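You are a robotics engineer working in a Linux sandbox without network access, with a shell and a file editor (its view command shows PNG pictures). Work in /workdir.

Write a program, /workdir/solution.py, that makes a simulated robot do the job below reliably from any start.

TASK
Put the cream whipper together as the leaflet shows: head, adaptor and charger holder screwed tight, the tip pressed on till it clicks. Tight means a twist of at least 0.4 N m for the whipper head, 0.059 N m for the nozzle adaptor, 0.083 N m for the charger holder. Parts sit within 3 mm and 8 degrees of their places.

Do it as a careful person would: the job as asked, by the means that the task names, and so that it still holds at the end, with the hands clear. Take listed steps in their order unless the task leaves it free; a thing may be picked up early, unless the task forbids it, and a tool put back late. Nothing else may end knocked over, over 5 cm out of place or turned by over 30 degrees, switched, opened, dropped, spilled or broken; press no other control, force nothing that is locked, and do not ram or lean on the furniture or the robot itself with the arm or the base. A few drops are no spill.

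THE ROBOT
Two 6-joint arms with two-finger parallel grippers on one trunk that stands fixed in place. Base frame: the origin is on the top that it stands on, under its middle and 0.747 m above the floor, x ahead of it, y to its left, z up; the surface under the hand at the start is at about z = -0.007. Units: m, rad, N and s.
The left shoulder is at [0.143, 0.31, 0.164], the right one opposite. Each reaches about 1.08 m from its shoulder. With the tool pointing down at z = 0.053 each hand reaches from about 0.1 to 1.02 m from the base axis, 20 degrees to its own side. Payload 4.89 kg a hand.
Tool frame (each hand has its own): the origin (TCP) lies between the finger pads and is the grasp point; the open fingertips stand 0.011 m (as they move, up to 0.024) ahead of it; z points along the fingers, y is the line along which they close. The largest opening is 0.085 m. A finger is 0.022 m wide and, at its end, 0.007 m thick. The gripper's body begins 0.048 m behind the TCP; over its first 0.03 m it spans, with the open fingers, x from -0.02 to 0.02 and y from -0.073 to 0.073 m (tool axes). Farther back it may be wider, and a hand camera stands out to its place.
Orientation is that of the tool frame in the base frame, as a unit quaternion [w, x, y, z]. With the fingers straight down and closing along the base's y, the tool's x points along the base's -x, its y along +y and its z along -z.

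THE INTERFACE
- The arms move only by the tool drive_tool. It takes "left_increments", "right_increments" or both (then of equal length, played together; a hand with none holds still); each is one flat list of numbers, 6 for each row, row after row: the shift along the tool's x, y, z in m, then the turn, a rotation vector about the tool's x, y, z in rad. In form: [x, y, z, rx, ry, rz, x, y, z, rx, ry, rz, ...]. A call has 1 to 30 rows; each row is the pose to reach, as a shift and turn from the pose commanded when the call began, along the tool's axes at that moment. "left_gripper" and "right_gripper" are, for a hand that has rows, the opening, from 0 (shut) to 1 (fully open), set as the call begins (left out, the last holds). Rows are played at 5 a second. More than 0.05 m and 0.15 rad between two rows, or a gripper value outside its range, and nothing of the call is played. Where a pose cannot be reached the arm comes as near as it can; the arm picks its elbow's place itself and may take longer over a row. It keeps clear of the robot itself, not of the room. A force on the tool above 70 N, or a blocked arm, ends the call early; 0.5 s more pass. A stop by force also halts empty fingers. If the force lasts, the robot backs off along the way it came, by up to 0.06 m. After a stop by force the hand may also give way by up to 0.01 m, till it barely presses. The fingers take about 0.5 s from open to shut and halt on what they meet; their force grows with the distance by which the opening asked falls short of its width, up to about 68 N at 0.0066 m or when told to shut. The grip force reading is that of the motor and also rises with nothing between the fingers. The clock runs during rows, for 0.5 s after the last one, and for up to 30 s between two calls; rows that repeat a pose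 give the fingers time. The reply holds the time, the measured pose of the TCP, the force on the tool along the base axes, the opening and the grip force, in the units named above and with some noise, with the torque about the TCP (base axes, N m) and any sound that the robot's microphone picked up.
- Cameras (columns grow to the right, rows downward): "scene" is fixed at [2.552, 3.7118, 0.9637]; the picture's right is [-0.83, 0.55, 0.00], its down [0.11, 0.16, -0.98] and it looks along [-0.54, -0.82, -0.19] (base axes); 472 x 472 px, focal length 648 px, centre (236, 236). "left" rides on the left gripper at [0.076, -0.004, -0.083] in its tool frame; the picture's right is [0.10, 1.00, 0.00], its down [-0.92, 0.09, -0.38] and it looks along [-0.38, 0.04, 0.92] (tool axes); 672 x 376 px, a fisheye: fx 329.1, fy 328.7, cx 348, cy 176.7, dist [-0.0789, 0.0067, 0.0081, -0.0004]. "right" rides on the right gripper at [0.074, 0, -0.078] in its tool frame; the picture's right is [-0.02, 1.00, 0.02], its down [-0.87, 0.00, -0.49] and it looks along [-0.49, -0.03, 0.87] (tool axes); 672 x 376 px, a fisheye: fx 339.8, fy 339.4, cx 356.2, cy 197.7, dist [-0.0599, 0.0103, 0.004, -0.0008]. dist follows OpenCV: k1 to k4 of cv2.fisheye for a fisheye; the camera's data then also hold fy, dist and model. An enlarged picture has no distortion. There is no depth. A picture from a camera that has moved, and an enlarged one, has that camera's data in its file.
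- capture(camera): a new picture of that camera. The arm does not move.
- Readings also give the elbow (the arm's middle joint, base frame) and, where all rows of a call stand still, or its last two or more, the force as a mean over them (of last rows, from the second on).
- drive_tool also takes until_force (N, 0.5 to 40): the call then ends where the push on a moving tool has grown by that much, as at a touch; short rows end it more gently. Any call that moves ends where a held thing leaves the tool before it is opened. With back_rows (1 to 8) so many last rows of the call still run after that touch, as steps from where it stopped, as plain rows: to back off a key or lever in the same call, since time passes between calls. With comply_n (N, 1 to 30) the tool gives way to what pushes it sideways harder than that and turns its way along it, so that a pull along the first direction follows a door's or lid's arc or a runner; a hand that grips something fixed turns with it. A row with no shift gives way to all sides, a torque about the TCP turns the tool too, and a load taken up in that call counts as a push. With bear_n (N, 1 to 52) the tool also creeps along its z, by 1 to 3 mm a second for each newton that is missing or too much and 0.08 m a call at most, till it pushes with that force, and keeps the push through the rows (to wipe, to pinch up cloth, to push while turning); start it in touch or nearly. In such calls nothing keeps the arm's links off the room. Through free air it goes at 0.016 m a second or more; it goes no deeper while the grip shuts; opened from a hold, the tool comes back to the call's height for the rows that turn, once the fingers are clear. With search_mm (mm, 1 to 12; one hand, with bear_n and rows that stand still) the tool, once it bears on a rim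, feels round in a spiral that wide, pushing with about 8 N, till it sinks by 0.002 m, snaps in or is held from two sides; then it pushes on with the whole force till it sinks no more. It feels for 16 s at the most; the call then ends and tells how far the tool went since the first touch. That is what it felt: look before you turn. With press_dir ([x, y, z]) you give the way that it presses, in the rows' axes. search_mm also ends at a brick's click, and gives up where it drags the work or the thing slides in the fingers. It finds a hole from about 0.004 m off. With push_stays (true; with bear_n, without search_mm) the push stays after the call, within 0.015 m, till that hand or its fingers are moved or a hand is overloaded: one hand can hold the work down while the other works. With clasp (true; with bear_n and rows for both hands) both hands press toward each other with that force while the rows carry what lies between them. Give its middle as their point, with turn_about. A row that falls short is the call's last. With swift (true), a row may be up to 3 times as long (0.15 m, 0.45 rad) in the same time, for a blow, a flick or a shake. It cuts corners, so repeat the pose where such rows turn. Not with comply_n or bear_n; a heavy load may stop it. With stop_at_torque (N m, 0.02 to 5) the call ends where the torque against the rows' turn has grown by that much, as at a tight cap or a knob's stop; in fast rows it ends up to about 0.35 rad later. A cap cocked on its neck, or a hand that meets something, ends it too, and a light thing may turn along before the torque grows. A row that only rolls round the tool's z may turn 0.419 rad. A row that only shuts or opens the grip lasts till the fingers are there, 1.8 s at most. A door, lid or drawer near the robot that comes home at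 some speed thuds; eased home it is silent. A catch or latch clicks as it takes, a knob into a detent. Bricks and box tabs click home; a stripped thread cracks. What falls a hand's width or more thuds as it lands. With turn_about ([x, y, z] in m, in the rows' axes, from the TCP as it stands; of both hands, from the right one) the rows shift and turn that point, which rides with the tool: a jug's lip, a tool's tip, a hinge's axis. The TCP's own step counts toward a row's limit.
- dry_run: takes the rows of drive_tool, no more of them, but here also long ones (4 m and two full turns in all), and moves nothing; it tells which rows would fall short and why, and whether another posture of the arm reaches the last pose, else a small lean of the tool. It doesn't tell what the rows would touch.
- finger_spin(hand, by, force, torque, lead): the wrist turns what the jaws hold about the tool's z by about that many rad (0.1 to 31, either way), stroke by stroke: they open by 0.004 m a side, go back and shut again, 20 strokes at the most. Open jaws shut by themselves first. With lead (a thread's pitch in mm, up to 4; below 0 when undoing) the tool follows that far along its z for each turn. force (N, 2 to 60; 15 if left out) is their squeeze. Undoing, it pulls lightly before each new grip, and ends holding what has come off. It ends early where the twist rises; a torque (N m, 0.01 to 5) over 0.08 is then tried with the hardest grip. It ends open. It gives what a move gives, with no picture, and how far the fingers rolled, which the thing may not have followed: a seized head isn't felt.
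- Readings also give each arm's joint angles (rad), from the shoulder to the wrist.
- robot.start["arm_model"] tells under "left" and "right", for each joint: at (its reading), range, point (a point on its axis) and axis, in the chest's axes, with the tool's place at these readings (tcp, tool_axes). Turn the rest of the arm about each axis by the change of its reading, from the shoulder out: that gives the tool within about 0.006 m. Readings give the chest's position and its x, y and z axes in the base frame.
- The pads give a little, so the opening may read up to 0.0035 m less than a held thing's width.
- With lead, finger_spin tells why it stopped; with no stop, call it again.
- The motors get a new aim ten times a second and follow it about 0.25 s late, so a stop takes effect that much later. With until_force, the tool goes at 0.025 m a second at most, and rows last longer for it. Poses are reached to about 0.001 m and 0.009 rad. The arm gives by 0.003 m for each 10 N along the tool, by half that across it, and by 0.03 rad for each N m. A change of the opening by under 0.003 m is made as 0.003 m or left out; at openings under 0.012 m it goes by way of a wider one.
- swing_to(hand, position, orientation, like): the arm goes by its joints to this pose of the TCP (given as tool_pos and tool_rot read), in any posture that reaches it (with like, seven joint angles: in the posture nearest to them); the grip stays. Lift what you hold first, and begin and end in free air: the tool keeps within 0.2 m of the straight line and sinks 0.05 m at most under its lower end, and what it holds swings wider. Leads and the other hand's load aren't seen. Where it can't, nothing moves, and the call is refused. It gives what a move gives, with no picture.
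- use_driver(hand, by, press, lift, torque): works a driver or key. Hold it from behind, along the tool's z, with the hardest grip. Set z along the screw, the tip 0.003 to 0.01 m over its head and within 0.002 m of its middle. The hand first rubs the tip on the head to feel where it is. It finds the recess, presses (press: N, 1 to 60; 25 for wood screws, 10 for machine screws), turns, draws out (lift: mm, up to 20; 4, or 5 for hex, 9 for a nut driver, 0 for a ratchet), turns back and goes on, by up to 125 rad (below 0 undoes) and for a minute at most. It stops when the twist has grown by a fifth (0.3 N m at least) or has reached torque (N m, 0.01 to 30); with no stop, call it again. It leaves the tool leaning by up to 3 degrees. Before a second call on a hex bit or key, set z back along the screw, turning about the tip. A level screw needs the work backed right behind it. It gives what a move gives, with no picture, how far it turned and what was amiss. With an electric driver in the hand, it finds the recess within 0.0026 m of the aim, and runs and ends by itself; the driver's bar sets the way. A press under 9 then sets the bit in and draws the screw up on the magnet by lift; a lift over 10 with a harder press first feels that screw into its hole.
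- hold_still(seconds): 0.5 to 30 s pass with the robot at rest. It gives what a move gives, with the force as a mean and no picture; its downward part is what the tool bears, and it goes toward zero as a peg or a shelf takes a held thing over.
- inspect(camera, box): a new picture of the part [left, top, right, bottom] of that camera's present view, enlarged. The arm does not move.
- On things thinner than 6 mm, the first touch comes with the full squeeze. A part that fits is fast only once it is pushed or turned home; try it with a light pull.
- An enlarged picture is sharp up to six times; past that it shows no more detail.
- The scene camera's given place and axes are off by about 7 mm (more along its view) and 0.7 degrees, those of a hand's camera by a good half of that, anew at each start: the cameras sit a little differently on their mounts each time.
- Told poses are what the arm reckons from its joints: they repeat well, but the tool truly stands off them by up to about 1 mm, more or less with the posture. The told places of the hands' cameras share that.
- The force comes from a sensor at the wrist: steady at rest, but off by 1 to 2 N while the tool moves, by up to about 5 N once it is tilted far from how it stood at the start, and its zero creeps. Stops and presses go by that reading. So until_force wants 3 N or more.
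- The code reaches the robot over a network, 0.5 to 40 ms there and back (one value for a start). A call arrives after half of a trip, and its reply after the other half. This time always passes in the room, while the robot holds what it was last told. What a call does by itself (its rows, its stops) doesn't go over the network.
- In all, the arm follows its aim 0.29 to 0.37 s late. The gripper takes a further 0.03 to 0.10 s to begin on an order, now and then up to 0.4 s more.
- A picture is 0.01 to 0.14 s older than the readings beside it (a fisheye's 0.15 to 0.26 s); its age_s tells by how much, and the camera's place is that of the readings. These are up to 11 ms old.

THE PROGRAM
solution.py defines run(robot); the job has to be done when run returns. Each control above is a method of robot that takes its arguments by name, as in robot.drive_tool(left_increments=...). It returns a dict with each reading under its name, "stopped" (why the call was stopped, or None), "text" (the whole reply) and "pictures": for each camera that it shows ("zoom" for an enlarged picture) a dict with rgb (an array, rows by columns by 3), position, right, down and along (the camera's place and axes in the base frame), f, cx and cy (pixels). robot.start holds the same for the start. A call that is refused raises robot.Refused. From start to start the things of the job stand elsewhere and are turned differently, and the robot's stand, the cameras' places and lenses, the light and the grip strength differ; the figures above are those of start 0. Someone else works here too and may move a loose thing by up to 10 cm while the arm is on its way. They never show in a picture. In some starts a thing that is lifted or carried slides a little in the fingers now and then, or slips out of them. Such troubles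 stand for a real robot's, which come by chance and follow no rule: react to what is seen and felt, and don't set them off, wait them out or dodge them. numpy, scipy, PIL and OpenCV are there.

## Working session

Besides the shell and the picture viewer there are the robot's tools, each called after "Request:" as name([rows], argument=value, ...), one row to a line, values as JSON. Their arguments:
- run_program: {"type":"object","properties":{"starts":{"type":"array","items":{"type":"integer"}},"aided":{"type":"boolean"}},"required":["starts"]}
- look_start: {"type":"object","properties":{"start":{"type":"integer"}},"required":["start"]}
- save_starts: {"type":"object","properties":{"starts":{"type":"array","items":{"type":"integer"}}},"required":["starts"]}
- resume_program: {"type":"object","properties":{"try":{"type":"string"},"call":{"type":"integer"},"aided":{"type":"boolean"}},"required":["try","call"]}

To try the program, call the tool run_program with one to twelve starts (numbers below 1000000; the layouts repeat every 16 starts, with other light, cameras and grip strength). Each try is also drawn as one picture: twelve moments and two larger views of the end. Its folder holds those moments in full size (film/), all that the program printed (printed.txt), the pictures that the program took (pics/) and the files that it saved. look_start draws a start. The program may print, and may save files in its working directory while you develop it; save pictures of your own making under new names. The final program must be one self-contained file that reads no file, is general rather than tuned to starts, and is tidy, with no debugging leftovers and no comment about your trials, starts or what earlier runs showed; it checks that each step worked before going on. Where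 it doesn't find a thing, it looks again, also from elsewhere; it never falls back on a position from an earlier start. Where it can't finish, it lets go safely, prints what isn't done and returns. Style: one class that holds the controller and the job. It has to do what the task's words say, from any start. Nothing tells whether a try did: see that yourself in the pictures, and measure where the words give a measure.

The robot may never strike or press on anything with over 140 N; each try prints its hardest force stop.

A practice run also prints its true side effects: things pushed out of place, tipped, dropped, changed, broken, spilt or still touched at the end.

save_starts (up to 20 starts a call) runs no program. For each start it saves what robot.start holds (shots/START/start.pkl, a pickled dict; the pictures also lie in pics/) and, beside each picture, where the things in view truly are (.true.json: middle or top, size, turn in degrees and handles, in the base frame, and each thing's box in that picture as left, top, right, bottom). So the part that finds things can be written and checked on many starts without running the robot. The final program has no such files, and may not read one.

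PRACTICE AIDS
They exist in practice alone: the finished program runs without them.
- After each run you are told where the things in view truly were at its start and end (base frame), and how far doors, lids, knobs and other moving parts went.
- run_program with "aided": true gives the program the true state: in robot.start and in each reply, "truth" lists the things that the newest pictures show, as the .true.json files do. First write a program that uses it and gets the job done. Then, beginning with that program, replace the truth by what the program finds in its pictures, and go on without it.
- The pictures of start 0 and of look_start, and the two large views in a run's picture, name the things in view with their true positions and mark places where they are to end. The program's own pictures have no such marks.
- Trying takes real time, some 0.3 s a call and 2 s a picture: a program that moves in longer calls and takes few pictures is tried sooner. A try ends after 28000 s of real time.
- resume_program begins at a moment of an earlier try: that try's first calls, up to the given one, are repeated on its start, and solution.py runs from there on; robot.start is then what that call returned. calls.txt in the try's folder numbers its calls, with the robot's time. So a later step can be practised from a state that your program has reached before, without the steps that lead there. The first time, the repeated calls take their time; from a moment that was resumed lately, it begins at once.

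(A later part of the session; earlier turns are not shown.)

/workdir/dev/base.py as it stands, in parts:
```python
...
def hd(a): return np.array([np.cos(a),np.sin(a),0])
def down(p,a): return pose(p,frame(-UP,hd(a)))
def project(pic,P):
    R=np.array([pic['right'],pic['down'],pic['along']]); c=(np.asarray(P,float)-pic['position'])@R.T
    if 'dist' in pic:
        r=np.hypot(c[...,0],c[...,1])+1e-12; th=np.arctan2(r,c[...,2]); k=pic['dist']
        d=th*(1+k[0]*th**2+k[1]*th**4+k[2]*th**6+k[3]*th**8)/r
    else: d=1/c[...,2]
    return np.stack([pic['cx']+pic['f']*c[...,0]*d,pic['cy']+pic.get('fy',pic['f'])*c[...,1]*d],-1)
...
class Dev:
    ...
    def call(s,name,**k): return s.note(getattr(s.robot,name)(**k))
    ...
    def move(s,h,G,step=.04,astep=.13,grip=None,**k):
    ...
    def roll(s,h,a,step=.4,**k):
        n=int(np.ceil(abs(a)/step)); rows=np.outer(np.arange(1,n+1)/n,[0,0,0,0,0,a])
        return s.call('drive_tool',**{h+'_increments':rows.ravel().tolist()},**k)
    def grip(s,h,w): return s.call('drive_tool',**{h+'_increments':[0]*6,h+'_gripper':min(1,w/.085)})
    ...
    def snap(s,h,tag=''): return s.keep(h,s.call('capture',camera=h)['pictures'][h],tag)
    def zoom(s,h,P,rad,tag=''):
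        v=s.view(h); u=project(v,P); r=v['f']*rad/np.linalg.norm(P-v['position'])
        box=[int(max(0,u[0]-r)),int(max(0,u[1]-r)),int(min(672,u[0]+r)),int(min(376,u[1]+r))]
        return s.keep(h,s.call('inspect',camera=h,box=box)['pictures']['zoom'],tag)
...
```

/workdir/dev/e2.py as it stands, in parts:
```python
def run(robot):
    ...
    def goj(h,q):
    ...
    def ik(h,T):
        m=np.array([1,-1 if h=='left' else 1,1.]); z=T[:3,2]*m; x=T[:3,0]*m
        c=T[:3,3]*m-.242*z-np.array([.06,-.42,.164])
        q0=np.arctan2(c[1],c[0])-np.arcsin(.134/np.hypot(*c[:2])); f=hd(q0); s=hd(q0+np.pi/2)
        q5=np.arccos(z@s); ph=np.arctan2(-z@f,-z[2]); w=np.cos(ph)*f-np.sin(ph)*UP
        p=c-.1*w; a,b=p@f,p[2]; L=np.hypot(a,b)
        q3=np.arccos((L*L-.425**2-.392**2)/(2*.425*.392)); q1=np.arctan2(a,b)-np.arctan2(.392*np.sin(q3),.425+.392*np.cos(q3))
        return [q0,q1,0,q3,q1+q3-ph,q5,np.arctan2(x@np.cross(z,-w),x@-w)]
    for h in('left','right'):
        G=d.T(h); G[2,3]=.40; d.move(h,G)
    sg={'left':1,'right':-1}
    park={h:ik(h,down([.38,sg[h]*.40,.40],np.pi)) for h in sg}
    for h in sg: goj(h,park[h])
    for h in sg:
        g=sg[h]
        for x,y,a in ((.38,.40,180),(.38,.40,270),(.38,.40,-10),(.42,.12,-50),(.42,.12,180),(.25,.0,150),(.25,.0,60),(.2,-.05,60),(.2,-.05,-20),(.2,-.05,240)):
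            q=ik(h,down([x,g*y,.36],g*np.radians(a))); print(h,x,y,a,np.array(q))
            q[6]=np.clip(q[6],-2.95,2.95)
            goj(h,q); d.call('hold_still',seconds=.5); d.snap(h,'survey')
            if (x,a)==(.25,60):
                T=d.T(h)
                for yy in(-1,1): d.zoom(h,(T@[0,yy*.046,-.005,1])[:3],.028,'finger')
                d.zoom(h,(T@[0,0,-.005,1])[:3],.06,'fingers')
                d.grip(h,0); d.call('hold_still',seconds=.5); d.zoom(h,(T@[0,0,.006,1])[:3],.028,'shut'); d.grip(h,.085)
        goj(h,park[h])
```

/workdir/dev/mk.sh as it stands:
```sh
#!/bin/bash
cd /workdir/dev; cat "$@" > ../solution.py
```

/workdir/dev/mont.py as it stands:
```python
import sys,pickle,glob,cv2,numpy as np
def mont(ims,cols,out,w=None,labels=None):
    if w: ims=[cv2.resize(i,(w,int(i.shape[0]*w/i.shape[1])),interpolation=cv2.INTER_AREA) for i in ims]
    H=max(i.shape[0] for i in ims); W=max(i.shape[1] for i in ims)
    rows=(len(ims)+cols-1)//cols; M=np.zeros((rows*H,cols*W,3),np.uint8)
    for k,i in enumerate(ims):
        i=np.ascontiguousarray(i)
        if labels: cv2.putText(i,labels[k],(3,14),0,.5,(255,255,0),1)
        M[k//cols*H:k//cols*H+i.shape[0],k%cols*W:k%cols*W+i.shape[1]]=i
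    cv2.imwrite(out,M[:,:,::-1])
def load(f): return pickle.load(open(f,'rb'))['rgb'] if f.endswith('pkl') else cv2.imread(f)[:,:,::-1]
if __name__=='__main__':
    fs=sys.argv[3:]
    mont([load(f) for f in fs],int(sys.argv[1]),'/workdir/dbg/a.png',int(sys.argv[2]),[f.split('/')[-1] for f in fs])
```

Request:
run_program(starts=[0,1], aided=true)

```text
start 0: the program crashed; ended at 65 s after 51 calls; force stops 0; side effects: none; picture: runs/005_start0/film.png
truly, at the start (base frame, m): whipper bottle middle [0.237, 0.254, 0.055], turned 110.0 degrees; head gasket middle [0.381, 0.367, -0.002], turned 44.0 degrees; valve piston middle [0.094, 0.23, 0.004], turned -58.0 degrees; gas charger middle [0.301, 0.168, 0.024], turned -29.0 degrees; whipper head middle [0.528, 0.337, 0.013], turned 60.0 degrees; nozzle adaptor middle [0.35, 0.117, 0.003], turned -27.0 degrees; charger holder middle [0.402, 0.275, 0.006], turned -10.0 degrees; piping tip middle [0.024, 0.121, 0.001], turned -152.0 degrees; leaflet middle [0.508, -0.038, 0.13], turned -145.0 degrees; grey drying board middle [0.143, 0.122, 0.001], turned -111.0 degrees
truly, at the end (base frame, m): whipper bottle middle [0.237, 0.254, 0.055], turned 110.0 degrees; head gasket middle [0.381, 0.367, -0.002], turned 44.0 degrees; valve piston middle [0.094, 0.23, 0.004], turned -58.0 degrees; gas charger middle [0.301, 0.168, 0.024], turned -29.0 degrees; whipper head middle [0.528, 0.337, 0.013], turned 60.0 degrees; nozzle adaptor middle [0.35, 0.117, 0.003], turned -27.0 degrees; charger holder middle [0.402, 0.275, 0.006], turned -10.0 degrees; piping tip middle [0.024, 0.121, 0.001], turned -152.0 degrees; leaflet middle [0.508, -0.038, 0.13], turned -145.0 degrees
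05 240 [ 1.0045 -0.0471  0.      1.5836  1.5364  1.5708  2.0517]
right 0.38 0.4 180 [-0.3688 -0.4792  0.      1.8941  1.4149  1.5708 -0.3688]
goj t 61.0 [0.4434, -0.2107, 0.4156] F [0.4, 0.3, -0.2] M [-0.05, 0.06, -0.02] w 0.0852 0.0 q6 0.176 stop stopped in row 3 (right hand): the arm was blocked; the commanded pose is now the measured one ['the right forearm leant on something, up to 32 N', 'stops so far: 2', 'stopped in row 3 (right hand): the arm was blocked; the commanded pose is now the measured one']
right 0.38 0.4 270 [-0.3688 -0.4792  0.      1.8941  1.4149  1.5708  1.202 ]
goj t 63.1 [0.4407, -0.2154, 0.4139] F [0.1, 0.4, -0.1] M [-0.07, 0.01, 0.0] w 0.0852 0.0 q6 0.211 stop stopped in row 3 (right hand): the arm was blocked (forearm on something outside); the commanded pose is now the measured one ['the right forearm leant on something, up to 57 N', 'stops so far: 3', 'stopped in row 3 (right hand): the arm was blocked (forearm on something outside); the commanded pose is now the measured one']
right 0.38 0.4 -10 [-0.3688 -0.4792  0.      1.8941  1.4149  1.5708  2.5983]
goj t 65.2 [0.4389, -0.2188, 0.4132] F [0.2, 0.1, 0.0] M [0.01, 0.03, -0.01] w 0.0852 0.1 q6 0.29 stop stopped in row 3 (right hand): the arm was blocked (forearm on something outside); the commanded pose is now the measured one ['the right forearm leant on something, up to 71 N', 'hardest press of base, trunk or arm so far: 65 N', 'stops so far: 4', 'stopped in row 3 (right hand): the arm was blocked (forearm on something outside); the commanded pose is now the measured one']
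Traceback (most recent call last):
  File "solution.py", line 111, in run
    goj(h,q); d.call('hold_still',seconds=.5); d.snap(h,'survey')
    ~~~^^^^^
  File "solution.py", line 91, in goj
    r=d.call('drive_tool',**{h+'_increments':[float(x) for x in rows]}); out=out[20:]
  File "solution.py", line 42, in call
    def call(s,name,**k): return s.note(getattr(s.robot,name)(**k))
                                        ~~~~~~~~~~~~~~~~~~~~~^^^^^
Refused: row 1 steps farther than a row can; nothing moved

start 1: the program ran to its end; ended at 108 s after 82 calls; force stops 0; side effects: none; picture: runs/005_start1/film.png
truly, at the start (base frame, m): whipper bottle middle [0.195, 0.161, 0.063], turned 116.0 degrees; head gasket middle [0.233, 0.067, 0.002], turned -128.0 degrees; valve piston middle [0.311, 0.137, 0.009], turned -35.0 degrees; gas charger middle [0.202, 0.001, 0.03], turned 1.0 degrees; whipper head middle [0.356, 0.236, 0.019], turned 43.0 degrees; nozzle adaptor middle [0.471, 0.062, 0.008], turned 171.0 degrees; charger holder middle [0.459, 0.143, 0.011], turned -126.0 degrees; piping tip middle [0.246, -0.069, 0.006], turned 174.0 degrees; leaflet middle [0.646, 0.035, 0.126], turned -94.0 degrees; grey drying board middle [0.357, -0.152, 0.005], turned -72.0 degrees
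truly, at the end (base frame, m): whipper bottle middle [0.195, 0.161, 0.063], turned 116.0 degrees; head gasket middle [0.233, 0.067, 0.002], turned -128.0 degrees; valve piston middle [0.311, 0.137, 0.009], turned -35.0 degrees; gas charger middle [0.202, 0.001, 0.03], turned 1.0 degrees; whipper head middle [0.356, 0.236, 0.019], turned 43.0 degrees; nozzle adaptor middle [0.471, 0.062, 0.008], turned 171.0 degrees; charger holder middle [0.459, 0.143, 0.011], turned -126.0 degrees; piping tip middle [0.246, -0.069, 0.006], turned 174.0 degrees
left 0.38 0.4 180 [-0.3688 -0.4792  0.      1.8941  1.4149  1.5708 -0.3688]
left 0.38 0.4 270 [-0.3688 -0.4792  0.      1.8941  1.4149  1.5708  1.202 ]
left 0.38 0.4 -10 [-0.3688 -0.4792  0.      1.8941  1.4149  1.5708  2.5983]
left 0.42 0.12 -50 [ 0.4047 -0.1005  0.      1.6327  1.5321  1.5708  2.6737]
left 0.42 0.12 180 [ 0.4047 -0.1005  0.      1.6327  1.5321  1.5708  0.4047]
left 0.25 0.0 150 [ 0.851  -0.1193  0.      1.6493  1.5299  1.5708  0.3274]
left 0.25 0.0 60 [ 0.851  -0.1193  0.      1.6493  1.5299  1.5708 -1.2434]
left 0.2 -0.05 60 [ 1.0045 -0.0471  0.      1.5836  1.5364  1.5708 -1.0899]
left 0.2 -0.05 -20 [ 1.0045 -0.0471  0.      1.5836  1.5364  1.5708 -2.4861]
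left 0.2 -0.05 240 [ 1.0045 -0.0471  0.      1.5836  1.5364  1.5708  2.0517]
right 0.38 0.4 180 [-0.3688 -0.4792  0.      1.8941  1.4149  1.5708 -0.3688]
right 0.38 0.4 270 [-0.3688 -0.4792  0.      1.8941  1.4149  1.5708  1.202 ]
right 0.38 0.4 -10 [-0.3688 -0.4792  0.      1.8941  1.4149  1.5708  2.5983]
right 0.42 0.12 -50 [ 0.4047 -0.1005  0.      1.6327  1.5321  1.5708  2.6737]
right 0.42 0.12 180 [ 0.4047 -0.1005  0.      1.6327  1.5321  1.5708  0.4047]
right 0.25 0.0 150 [ 0.851  -0.1193  0.      1.6493  1.5299  1.5708  0.3274]
right 0.25 0.0 60 [ 0.851  -0.1193  0.      1.6493  1.5299  1.5708 -1.2434]
right 0.2 -0.05 60 [ 1.0045 -0.0471  0.      1.5836  1.5364  1.5708 -1.0899]
right 0.2 -0.05 -20 [ 1.0045 -0.0471  0.      1.5836  1.5364  1.5708 -2.4861]
right 0.2 -0.05 240 [ 1.0045 -0.0471  0.      1.5836  1.5364  1.5708  2.0517]
```

```bash
cd /workdir; ls runs; python3 dev/mont.py 5 400 $(ls runs/*_start0/p0*survey.pkl)
```

```text
002_start2
004_start1
005_start0
005_start1
```

View /workdir/dbg/a.png

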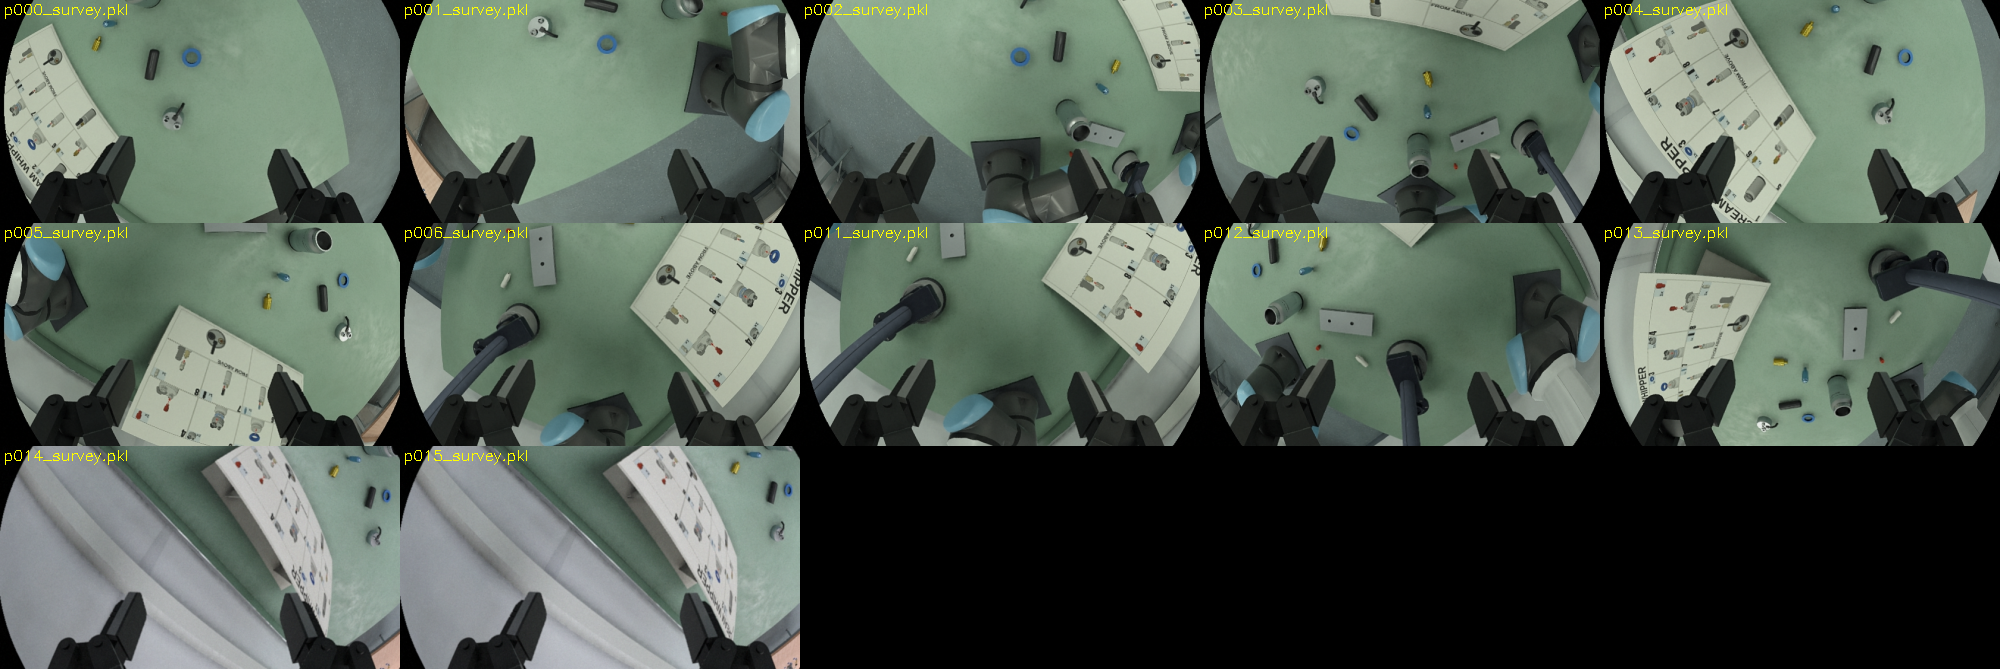

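```bash
cd /workdir/dev && python3 - <<'EOF'
s=open('e2.py').read()
i=s.index("    for h in('left','right'):\n        G=d.T(h)")
s=s[:i]+'''    for h in('left','right'):
        G=d.T(h); G[2,3]=max(G[2,3],.36); d.move(h,G)
    sg={'left':1,'right':-1}
    for h in sorted(sg,key=lambda h:d.T(h)[1,3]*sg[h]):
        q=ik(h,down([.24,sg[h]*.14,.38],np.pi)); q[6]=0; goj(h,q)
    for a in (0,-1.26,-2.51,1.26,2.51):
        for h in sg:
            d.roll(h,(a-d.r[h+'_joint angles'][6])*-sg[h]+1e-4)
        d.call('hold_still',seconds=.5)
        for h in sg: d.snap(h,'survey')
        if a==0:
          for h in sg:
            T=d.T(h)
            for yy in(-1,1): d.zoom(h,(T@[0,yy*.046,-.005,1])[:3],.028,'finger')
            d.zoom(h,(T@[0,0,-.005,1])[:3],.06,'fingers')
            d.grip(h,0); d.call('hold_still',seconds=.5); d.zoom(h,(T@[0,0,.006,1])[:3],.028,'shut'); d.grip(h,.085)
'''
open('e3.py','w').write(s)
EOF
./mk.sh base.py e3.py
```

```text
(no output)
```

Request:
run_program(starts=[0,2,3,5,6,10,11,12,13,14], aided=true)

```text
start 0: the program ran to its end; ended at 37 s after 43 calls; force stops 0; side effects: none; picture: runs/006_start0/film.png
truly, at the start (base frame, m): whipper bottle middle [0.237, 0.254, 0.055], turned 110.0 degrees; head gasket middle [0.381, 0.367, -0.002], turned 44.0 degrees; valve piston middle [0.094, 0.23, 0.004], turned -58.0 degrees; gas charger middle [0.301, 0.168, 0.024], turned -29.0 degrees; whipper head middle [0.528, 0.337, 0.013], turned 60.0 degrees; nozzle adaptor middle [0.35, 0.117, 0.003], turned -27.0 degrees; charger holder middle [0.402, 0.275, 0.006], turned -10.0 degrees; piping tip middle [0.024, 0.121, 0.001], turned -152.0 degrees; leaflet middle [0.508, -0.038, 0.13], turned -145.0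 degrees; grey drying board middle [0.143, 0.122, 0.001], turned -111.0 degrees
truly, at the end (base frame, m): whipper bottle middle [0.237, 0.254, 0.055], turned 110.0 degrees; head gasket middle [0.381, 0.367, -0.002], turned 44.0 degrees; valve piston middle [0.094, 0.23, 0.004], turned -58.0 degrees; gas charger middle [0.301, 0.168, 0.024], turned -29.0 degrees; whipper head middle [0.528, 0.337, 0.013], turned 60.0 degrees; nozzle adaptor middle [0.35, 0.117, 0.003], turned -27.0 degrees; charger holder middle [0.402, 0.275, 0.006], turned -10.0 degrees; piping tip middle [0.024, 0.121, 0.001], turned -152.0 degrees; grey drying board middle [0.143, 0.122, 0.001], turned -111.0 degrees; leaflet middle [0.508, -0.038, 0.13], turned -145.0 degrees

start 2: the program ran to its end; ended at 36 s after 43 calls; force stops 0; side effects: none; picture: runs/006_start2/film.png
truly, at the start (base frame, m): whipper bottle middle [0.174, -0.05, 0.055], turned 169.0 degrees; head gasket middle [0.218, 0.086, -0.001], turned 171.0 degrees; valve piston middle [0.472, 0.073, 0.005], turned -18.0 degrees; gas charger middle [0.291, 0.095, 0.024], turned -32.0 degrees; whipper head middle [0.392, 0.113, 0.014], turned -67.0 degrees; nozzle adaptor middle [0.106, 0.025, 0.003], turned -166.0 degrees; charger holder middle [0.251, 0.317, 0.006], turned 2.0 degrees; piping tip middle [0.243, -0.054, 0.002], turned 50.0 degrees; leaflet middle [0.616, 0.045, 0.135], turned -85.0 degrees; grey drying board middle [0.341, -0.067, 0.001], turned -56.0 degrees
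truly, at the end (base frame, m): whipper bottle middle [0.174, -0.05, 0.055], turned 169.0 degrees; head gasket middle [0.218, 0.086, -0.001], turned 171.0 degrees; valve piston middle [0.472, 0.073, 0.005], turned -18.0 degrees; gas charger middle [0.291, 0.095, 0.024], turned -32.0 degrees; whipper head middle [0.392, 0.113, 0.014], turned -67.0 degrees; nozzle adaptor middle [0.106, 0.025, 0.003], turned -166.0 degrees; charger holder middle [0.251, 0.317, 0.006], turned 2.0 degrees; piping tip middle [0.243, -0.054, 0.002], turned 50.0 degrees; grey drying board middle [0.341, -0.067, 0.001], turned -56.0 degrees

start 3: the program ran to its end; ended at 35 s after 43 calls; force stops 0; side effects: none; picture: runs/006_start3/film.png
truly, at the start (base frame, m): whipper bottle middle [0.232, -0.325, 0.061], turned -85.0 degrees; head gasket middle [0.225, 0.058, 0.004], turned 64.0 degrees; valve piston middle [0.59, -0.388, 0.01], turned 132.0 degrees; gas charger middle [0.372, -0.143, 0.03], turned -156.0 degrees; whipper head middle [0.141, -0.187, 0.019], turned -71.0 degrees; nozzle adaptor middle [0.327, -0.203, 0.009], turned -111.0 degrees; charger holder middle [0.236, -0.103, 0.012], turned -125.0 degrees; piping tip middle [0.315, -0.3, 0.007], turned -33.0 degrees; grey drying board middle [0.492, -0.38, 0.027], turned -53.0 degrees; leaflet middle [0.584, -0.06, 0.136], turned -51.0 degrees
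truly, at the end (base frame, m): whipper bottle middle [0.232, -0.325, 0.061], turned -85.0 degrees; head gasket middle [0.225, 0.058, 0.004], turned 64.0 degrees; valve piston middle [0.59, -0.388, 0.01], turned 132.0 degrees; gas charger middle [0.372, -0.143, 0.03], turned -156.0 degrees; whipper head middle [0.141, -0.187, 0.019], turned -71.0 degrees; nozzle adaptor middle [0.327, -0.203, 0.009], turned -111.0 degrees; charger holder middle [0.236, -0.103, 0.012], turned -125.0 degrees; piping tip middle [0.315, -0.3, 0.007], turned -33.0 degrees

start 5: the program ran to its end; ended at 36 s after 43 calls; force stops 0; side effects: none; picture: runs/006_start5/film.png
truly, at the start (base frame, m): whipper bottle middle [0.548, -0.268, 0.059], turned -92.0 degrees; head gasket middle [0.231, -0.352, 0.0], turned 62.0 degrees; valve piston middle [0.274, -0.379, 0.007], turned 133.0 degrees; gas charger middle [0.414, -0.123, 0.027], turned -141.0 degrees; whipper head middle [0.231, -0.148, 0.016], turned 24.0 degrees; nozzle adaptor middle [0.133, -0.033, 0.006], turned 37.0 degrees; charger holder middle [0.335, -0.193, 0.008], turned -178.0 degrees; piping tip middle [0.17, -0.252, 0.004], turned 17.0 degrees; leaflet middle [0.527, 0.043, 0.132], turned -32.0 degrees; grey drying board middle [0.451, -0.396, 0.003], turned -17.0 degrees
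truly, at the end (base frame, m): whipper bottle middle [0.548, -0.268, 0.059], turned -92.0 degrees; head gasket middle [0.231, -0.352, 0.0], turned 62.0 degrees; valve piston middle [0.274, -0.379, 0.007], turned 133.0 degrees; gas charger middle [0.414, -0.123, 0.027], turned -141.0 degrees; whipper head middle [0.231, -0.148, 0.016], turned 24.0 degrees; nozzle adaptor middle [0.133, -0.033, 0.006], turned 37.0 degrees; charger holder middle [0.335, -0.193, 0.008], turned -178.0 degrees; piping tip middle [0.17, -0.252, 0.004], turned 17.0 degrees; leaflet middle [0.527, 0.043, 0.132], turned -32.0 degrees

start 6: the program ran to its end; ended at 37 s after 43 calls; force stops 0; side effects: none; picture: runs/006_start6/film.png
truly, at the start (base frame, m): whipper bottle middle [0.199, -0.382, 0.06], turned 19.0 degrees; head gasket middle [0.369, -0.323, 0.0], turned 32.0 degrees; valve piston middle [0.216, -0.235, 0.007], turned -161.0 degrees; gas charger middle [0.309, -0.434, 0.028], turned 39.0 degrees; whipper head middle [0.267, -0.066, 0.016], turned -20.0 degrees; nozzle adaptor middle [0.342, -0.248, 0.006], turned -34.0 degrees; charger holder middle [0.404, -0.231, 0.009], turned 143.0 degrees; piping tip middle [0.239, -0.322, 0.004], turned 95.0 degrees; leaflet middle [0.637, -0.155, 0.119], turned -65.0 degrees; grey drying board middle [0.521, -0.436, 0.003], turned -88.0 degrees
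truly, at the end (base frame, m): whipper bottle middle [0.199, -0.382, 0.06], turned 19.0 degrees; head gasket middle [0.369, -0.323, 0.0], turned 32.0 degrees; valve piston middle [0.216, -0.235, 0.007], turned -161.0 degrees; gas charger middle [0.309, -0.434, 0.028], turned 39.0 degrees; whipper head middle [0.267, -0.066, 0.016], turned -20.0 degrees; nozzle adaptor middle [0.342, -0.248, 0.006], turned -34.0 degrees; charger holder middle [0.404, -0.231, 0.009], turned 143.0 degrees; piping tip middle [0.239, -0.322, 0.004], turned 95.0 degrees

start 10: the program ran to its end; ended at 39 s after 44 calls; force stops 0; side effects: none; picture: runs/006_start10/film.png
truly, at the start (base frame, m): whipper bottle middle [0.318, -0.26, 0.059], turned -171.0 degrees; head gasket middle [0.12, -0.099, 0.001], turned -61.0 degrees; valve piston middle [0.31, -0.411, 0.007], turned 106.0 degrees; gas charger middle [0.405, -0.499, 0.027], turned -178.0 degrees; whipper head middle [0.161, -0.247, 0.016], turned 75.0 degrees; nozzle adaptor middle [0.045, -0.147, 0.006], turned 97.0 degrees; charger holder middle [0.312, -0.11, 0.009], turned -76.0 degrees; piping tip middle [0.354, -0.495, 0.004], turned 161.0 degrees; leaflet middle [0.55, -0.105, 0.124], turned -62.0 degrees
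truly, at the end (base frame, m): whipper bottle middle [0.318, -0.26, 0.059], turned -171.0 degrees; head gasket middle [0.12, -0.099, 0.001], turned -61.0 degrees; valve piston middle [0.31, -0.411, 0.007], turned 106.0 degrees; gas charger middle [0.405, -0.499, 0.027], turned -178.0 degrees; whipper head middle [0.161, -0.247, 0.016], turned 75.0 degrees; nozzle adaptor middle [0.045, -0.147, 0.006], turned 97.0 degrees; charger holder middle [0.312, -0.11, 0.009], turned -76.0 degrees; piping tip middle [0.354, -0.495, 0.004], turned 161.0 degrees; leaflet middle [0.55, -0.105, 0.124], turned -62.0 degrees

start 11: the program ran to its end; ended at 38 s after 43 calls; force stops 0; side effects: none; picture: runs/006_start11/film.png
truly, at the start (base frame, m): whipper bottle middle [0.381, -0.519, 0.063], turned 163.0 degrees; head gasket middle [0.138, -0.193, 0.004], turned 2.0 degrees; valve piston middle [0.244, -0.372, 0.01], turned 175.0 degrees; gas charger middle [0.259, -0.31, 0.031], turned 62.0 degrees; whipper head middle [0.33, -0.274, 0.02], turned -19.0 degrees; nozzle adaptor middle [0.597, -0.329, 0.009], turned 172.0 degrees; charger holder middle [0.28, -0.144, 0.012], turned 22.0 degrees; piping tip middle [0.52, -0.273, 0.007], turned -26.0 degrees; leaflet middle [0.532, -0.011, 0.125], turned -52.0 degrees
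truly, at the end (base frame, m): whipper bottle middle [0.381, -0.519, 0.063], turned 163.0 degrees; head gasket middle [0.138, -0.193, 0.004], turned 2.0 degrees; valve piston middle [0.244, -0.372, 0.01], turned 175.0 degrees; gas charger middle [0.259, -0.31, 0.031], turned 62.0 degrees; whipper head middle [0.33, -0.274, 0.02], turned -19.0 degrees; nozzle adaptor middle [0.597, -0.329, 0.009], turned 172.0 degrees; charger holder middle [0.28, -0.144, 0.012], turned 22.0 degrees; piping tip middle [0.52, -0.273, 0.007], turned -26.0 degrees; leaflet middle [0.532, -0.011, 0.125], turned -52.0 degrees

start 12: the program ran to its end; ended at 38 s after 43 calls; force stops 0; side effects: none; picture: runs/006_start12/film.png
truly, at the start (base frame, m): whipper bottle middle [0.195, -0.038, 0.054], turned 43.0 degrees; head gasket middle [0.066, -0.265, -0.004], turned -152.0 degrees; valve piston middle [0.294, -0.141, 0.003], turned -95.0 degrees; gas charger middle [0.135, -0.296, 0.0], turned 154.0 degrees; whipper head middle [0.231, -0.122, 0.012], turned 124.0 degrees; nozzle adaptor middle [0.372, -0.181, 0.001], turned -72.0 degrees; charger holder middle [0.195, -0.212, 0.004], turned -73.0 degrees; piping tip middle [0.334, -0.202, 0.0], turned 141.0 degrees; leaflet middle [0.473, 0.029, 0.117], turned -32.0 degrees; grey drying board middle [0.407, -0.31, -0.001], turned -57.0 degrees
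truly, at the end (base frame, m): whipper bottle middle [0.195, -0.038, 0.054], turned 43.0 degrees; head gasket middle [0.066, -0.265, -0.004], turned -152.0 degrees; valve piston middle [0.294, -0.141, 0.003], turned -95.0 degrees; gas charger middle [0.135, -0.296, 0.0], turned 154.0 degrees; whipper head middle [0.231, -0.122, 0.012], turned 124.0 degrees; nozzle adaptor middle [0.372, -0.181, 0.001], turned -72.0 degrees; charger holder middle [0.195, -0.212, 0.004], turned -73.0 degrees; piping tip middle [0.334, -0.202, 0.0], turned 141.0 degrees; leaflet middle [0.473, 0.029, 0.117], turned -32.0 degrees; grey drying board middle [0.407, -0.31, -0.001], turned -57.0 degrees

start 13: the program ran to its end; ended at 39 s after 43 calls; force stops 0; side effects: none; picture: runs/006_start13/film.png
truly, at the start (base frame, m): whipper bottle middle [0.319, -0.37, 0.059], turned -122.0 degrees; head gasket middle [0.392, -0.142, 0.001], turned -123.0 degrees; valve piston middle [0.266, -0.394, 0.007], turned -127.0 degrees; gas charger middle [0.371, -0.28, 0.027], turned -166.0 degrees; whipper head middle [0.439, -0.257, 0.016], turned -125.0 degrees; nozzle adaptor middle [0.266, -0.248, 0.006], turned 28.0 degrees; charger holder middle [0.212, -0.151, 0.009], turned 152.0 degrees; piping tip middle [0.342, -0.524, 0.004], turned -175.0 degrees; leaflet middle [0.49, 0.02, 0.124], turned -34.0 degrees
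truly, at the end (base frame, m): whipper bottle middle [0.319, -0.37, 0.059], turned -122.0 degrees; head gasket middle [0.392, -0.142, 0.001], turned -123.0 degrees; valve piston middle [0.266, -0.394, 0.007], turned -127.0 degrees; gas charger middle [0.371, -0.28, 0.027], turned -166.0 degrees; whipper head middle [0.439, -0.257, 0.016], turned -125.0 degrees; nozzle adaptor middle [0.266, -0.248, 0.006], turned 28.0 degrees; charger holder middle [0.212, -0.151, 0.009], turned 152.0 degrees; piping tip middle [0.342, -0.524, 0.004], turned -175.0 degrees; leaflet middle [0.49, 0.02, 0.124], turned -34.0 degrees

start 14: the program ran to its end; ended at 36 s after 43 calls; force stops 0; side effects: none; picture: runs/006_start14/film.png
truly, at the start (base frame, m): whipper bottle middle [0.216, -0.394, 0.06], turned 61.0 degrees; head gasket middle [0.29, -0.233, -0.003], turned 30.0 degrees; valve piston middle [0.305, -0.288, 0.004], turned 162.0 degrees; gas charger middle [0.364, -0.353, 0.026], turned -49.0 degrees; whipper head middle [0.22, -0.007, 0.014], turned -84.0 degrees; nozzle adaptor middle [0.141, -0.208, 0.002], turned -158.0 degrees; charger holder middle [0.112, -0.109, 0.005], turned 123.0 degrees; piping tip middle [0.052, -0.285, 0.0], turned 5.0 degrees; grey drying board middle [0.419, -0.336, 0.0], turned -29.0 degrees; leaflet middle [0.494, -0.139, 0.12], turned -49.0 degrees
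truly, at the end (base frame, m): whipper bottle middle [0.216, -0.394, 0.06], turned 61.0 degrees; head gasket middle [0.29, -0.233, -0.003], turned 30.0 degrees; valve piston middle [0.305, -0.288, 0.004], turned 162.0 degrees; gas charger middle [0.364, -0.353, 0.026], turned -49.0 degrees; whipper head middle [0.22, -0.007, 0.014], turned -84.0 degrees; nozzle adaptor middle [0.141, -0.208, 0.002], turned -158.0 degrees; charger holder middle [0.112, -0.109, 0.005], turned 123.0 degrees; piping tip middle [0.052, -0.285, 0.0], turned 5.0 degrees; leaflet middle [0.494, -0.139, 0.12], turned -49.0 degrees
```

```bash
cd /workdir/dev && cat > mos.py <<'EOF'
from base import *
from mont import mont
import glob
xs=np.arange(1.2,-.5,-.004); ys=np.arange(1.,-1.,-.004)
X,Y=np.meshgrid(xs,ys,indexing='ij'); G=np.stack([X,Y,X*0-.004],-1)
ims=[];lab=[]
for s in (0,2,3,5,6,10,11,12,13,14):
    best=np.full(X.shape,-9.); out=np.zeros(X.shape+(3,),np.uint8)
    for f in sorted(glob.glob(f'../runs/006_start{s}/p*survey.pkl')):
        p=pickle.load(open(f,'rb')); u=project(p,G).astype(np.float32)
        im=cv2.remap(p['rgb'],u[...,0],u[...,1],cv2.INTER_LINEAR)
        L=np.log(im+8.); g=L[...,1]-.7*L[...,0]-.3*L[...,2]; g[im.max(-1)<35]=-5
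        g=cv2.GaussianBlur(g,(0,0),2)
        m=g>best; best[m]=g[m]; out[m]=im[m]
    px=lambda x,y:(int((1-y)/.004),int((1.2-x)/.004))
    for b in((.06,.42),(.06,-.42),(0,0)): cv2.circle(out,px(*b),15,(255,0,0),1)
    for n,t in p['truth'].items():
        cv2.circle(out,px(*t['centre'][:2]),2,(255,255,0),-1)
        if n=='leaflet':
            a=np.radians(t['yaw']); c=np.array(t['centre'])
            P=[px(*(c+i*hd(a)*t['size'][0]/2+j*hd(a+np.pi/2)*t['size'][1]/2)[:2]) for i,j in((1,1),(1,-1),(-1,-1),(-1,1))]
            cv2.polylines(out,[np.array(P)],True,(0,0,255),1)
    ims.append(out); lab.append(str(s))
mont(ims,4,'../dbg/a.png',None,lab)
EOF
python3 mos.py
```

```text
(no output)
```

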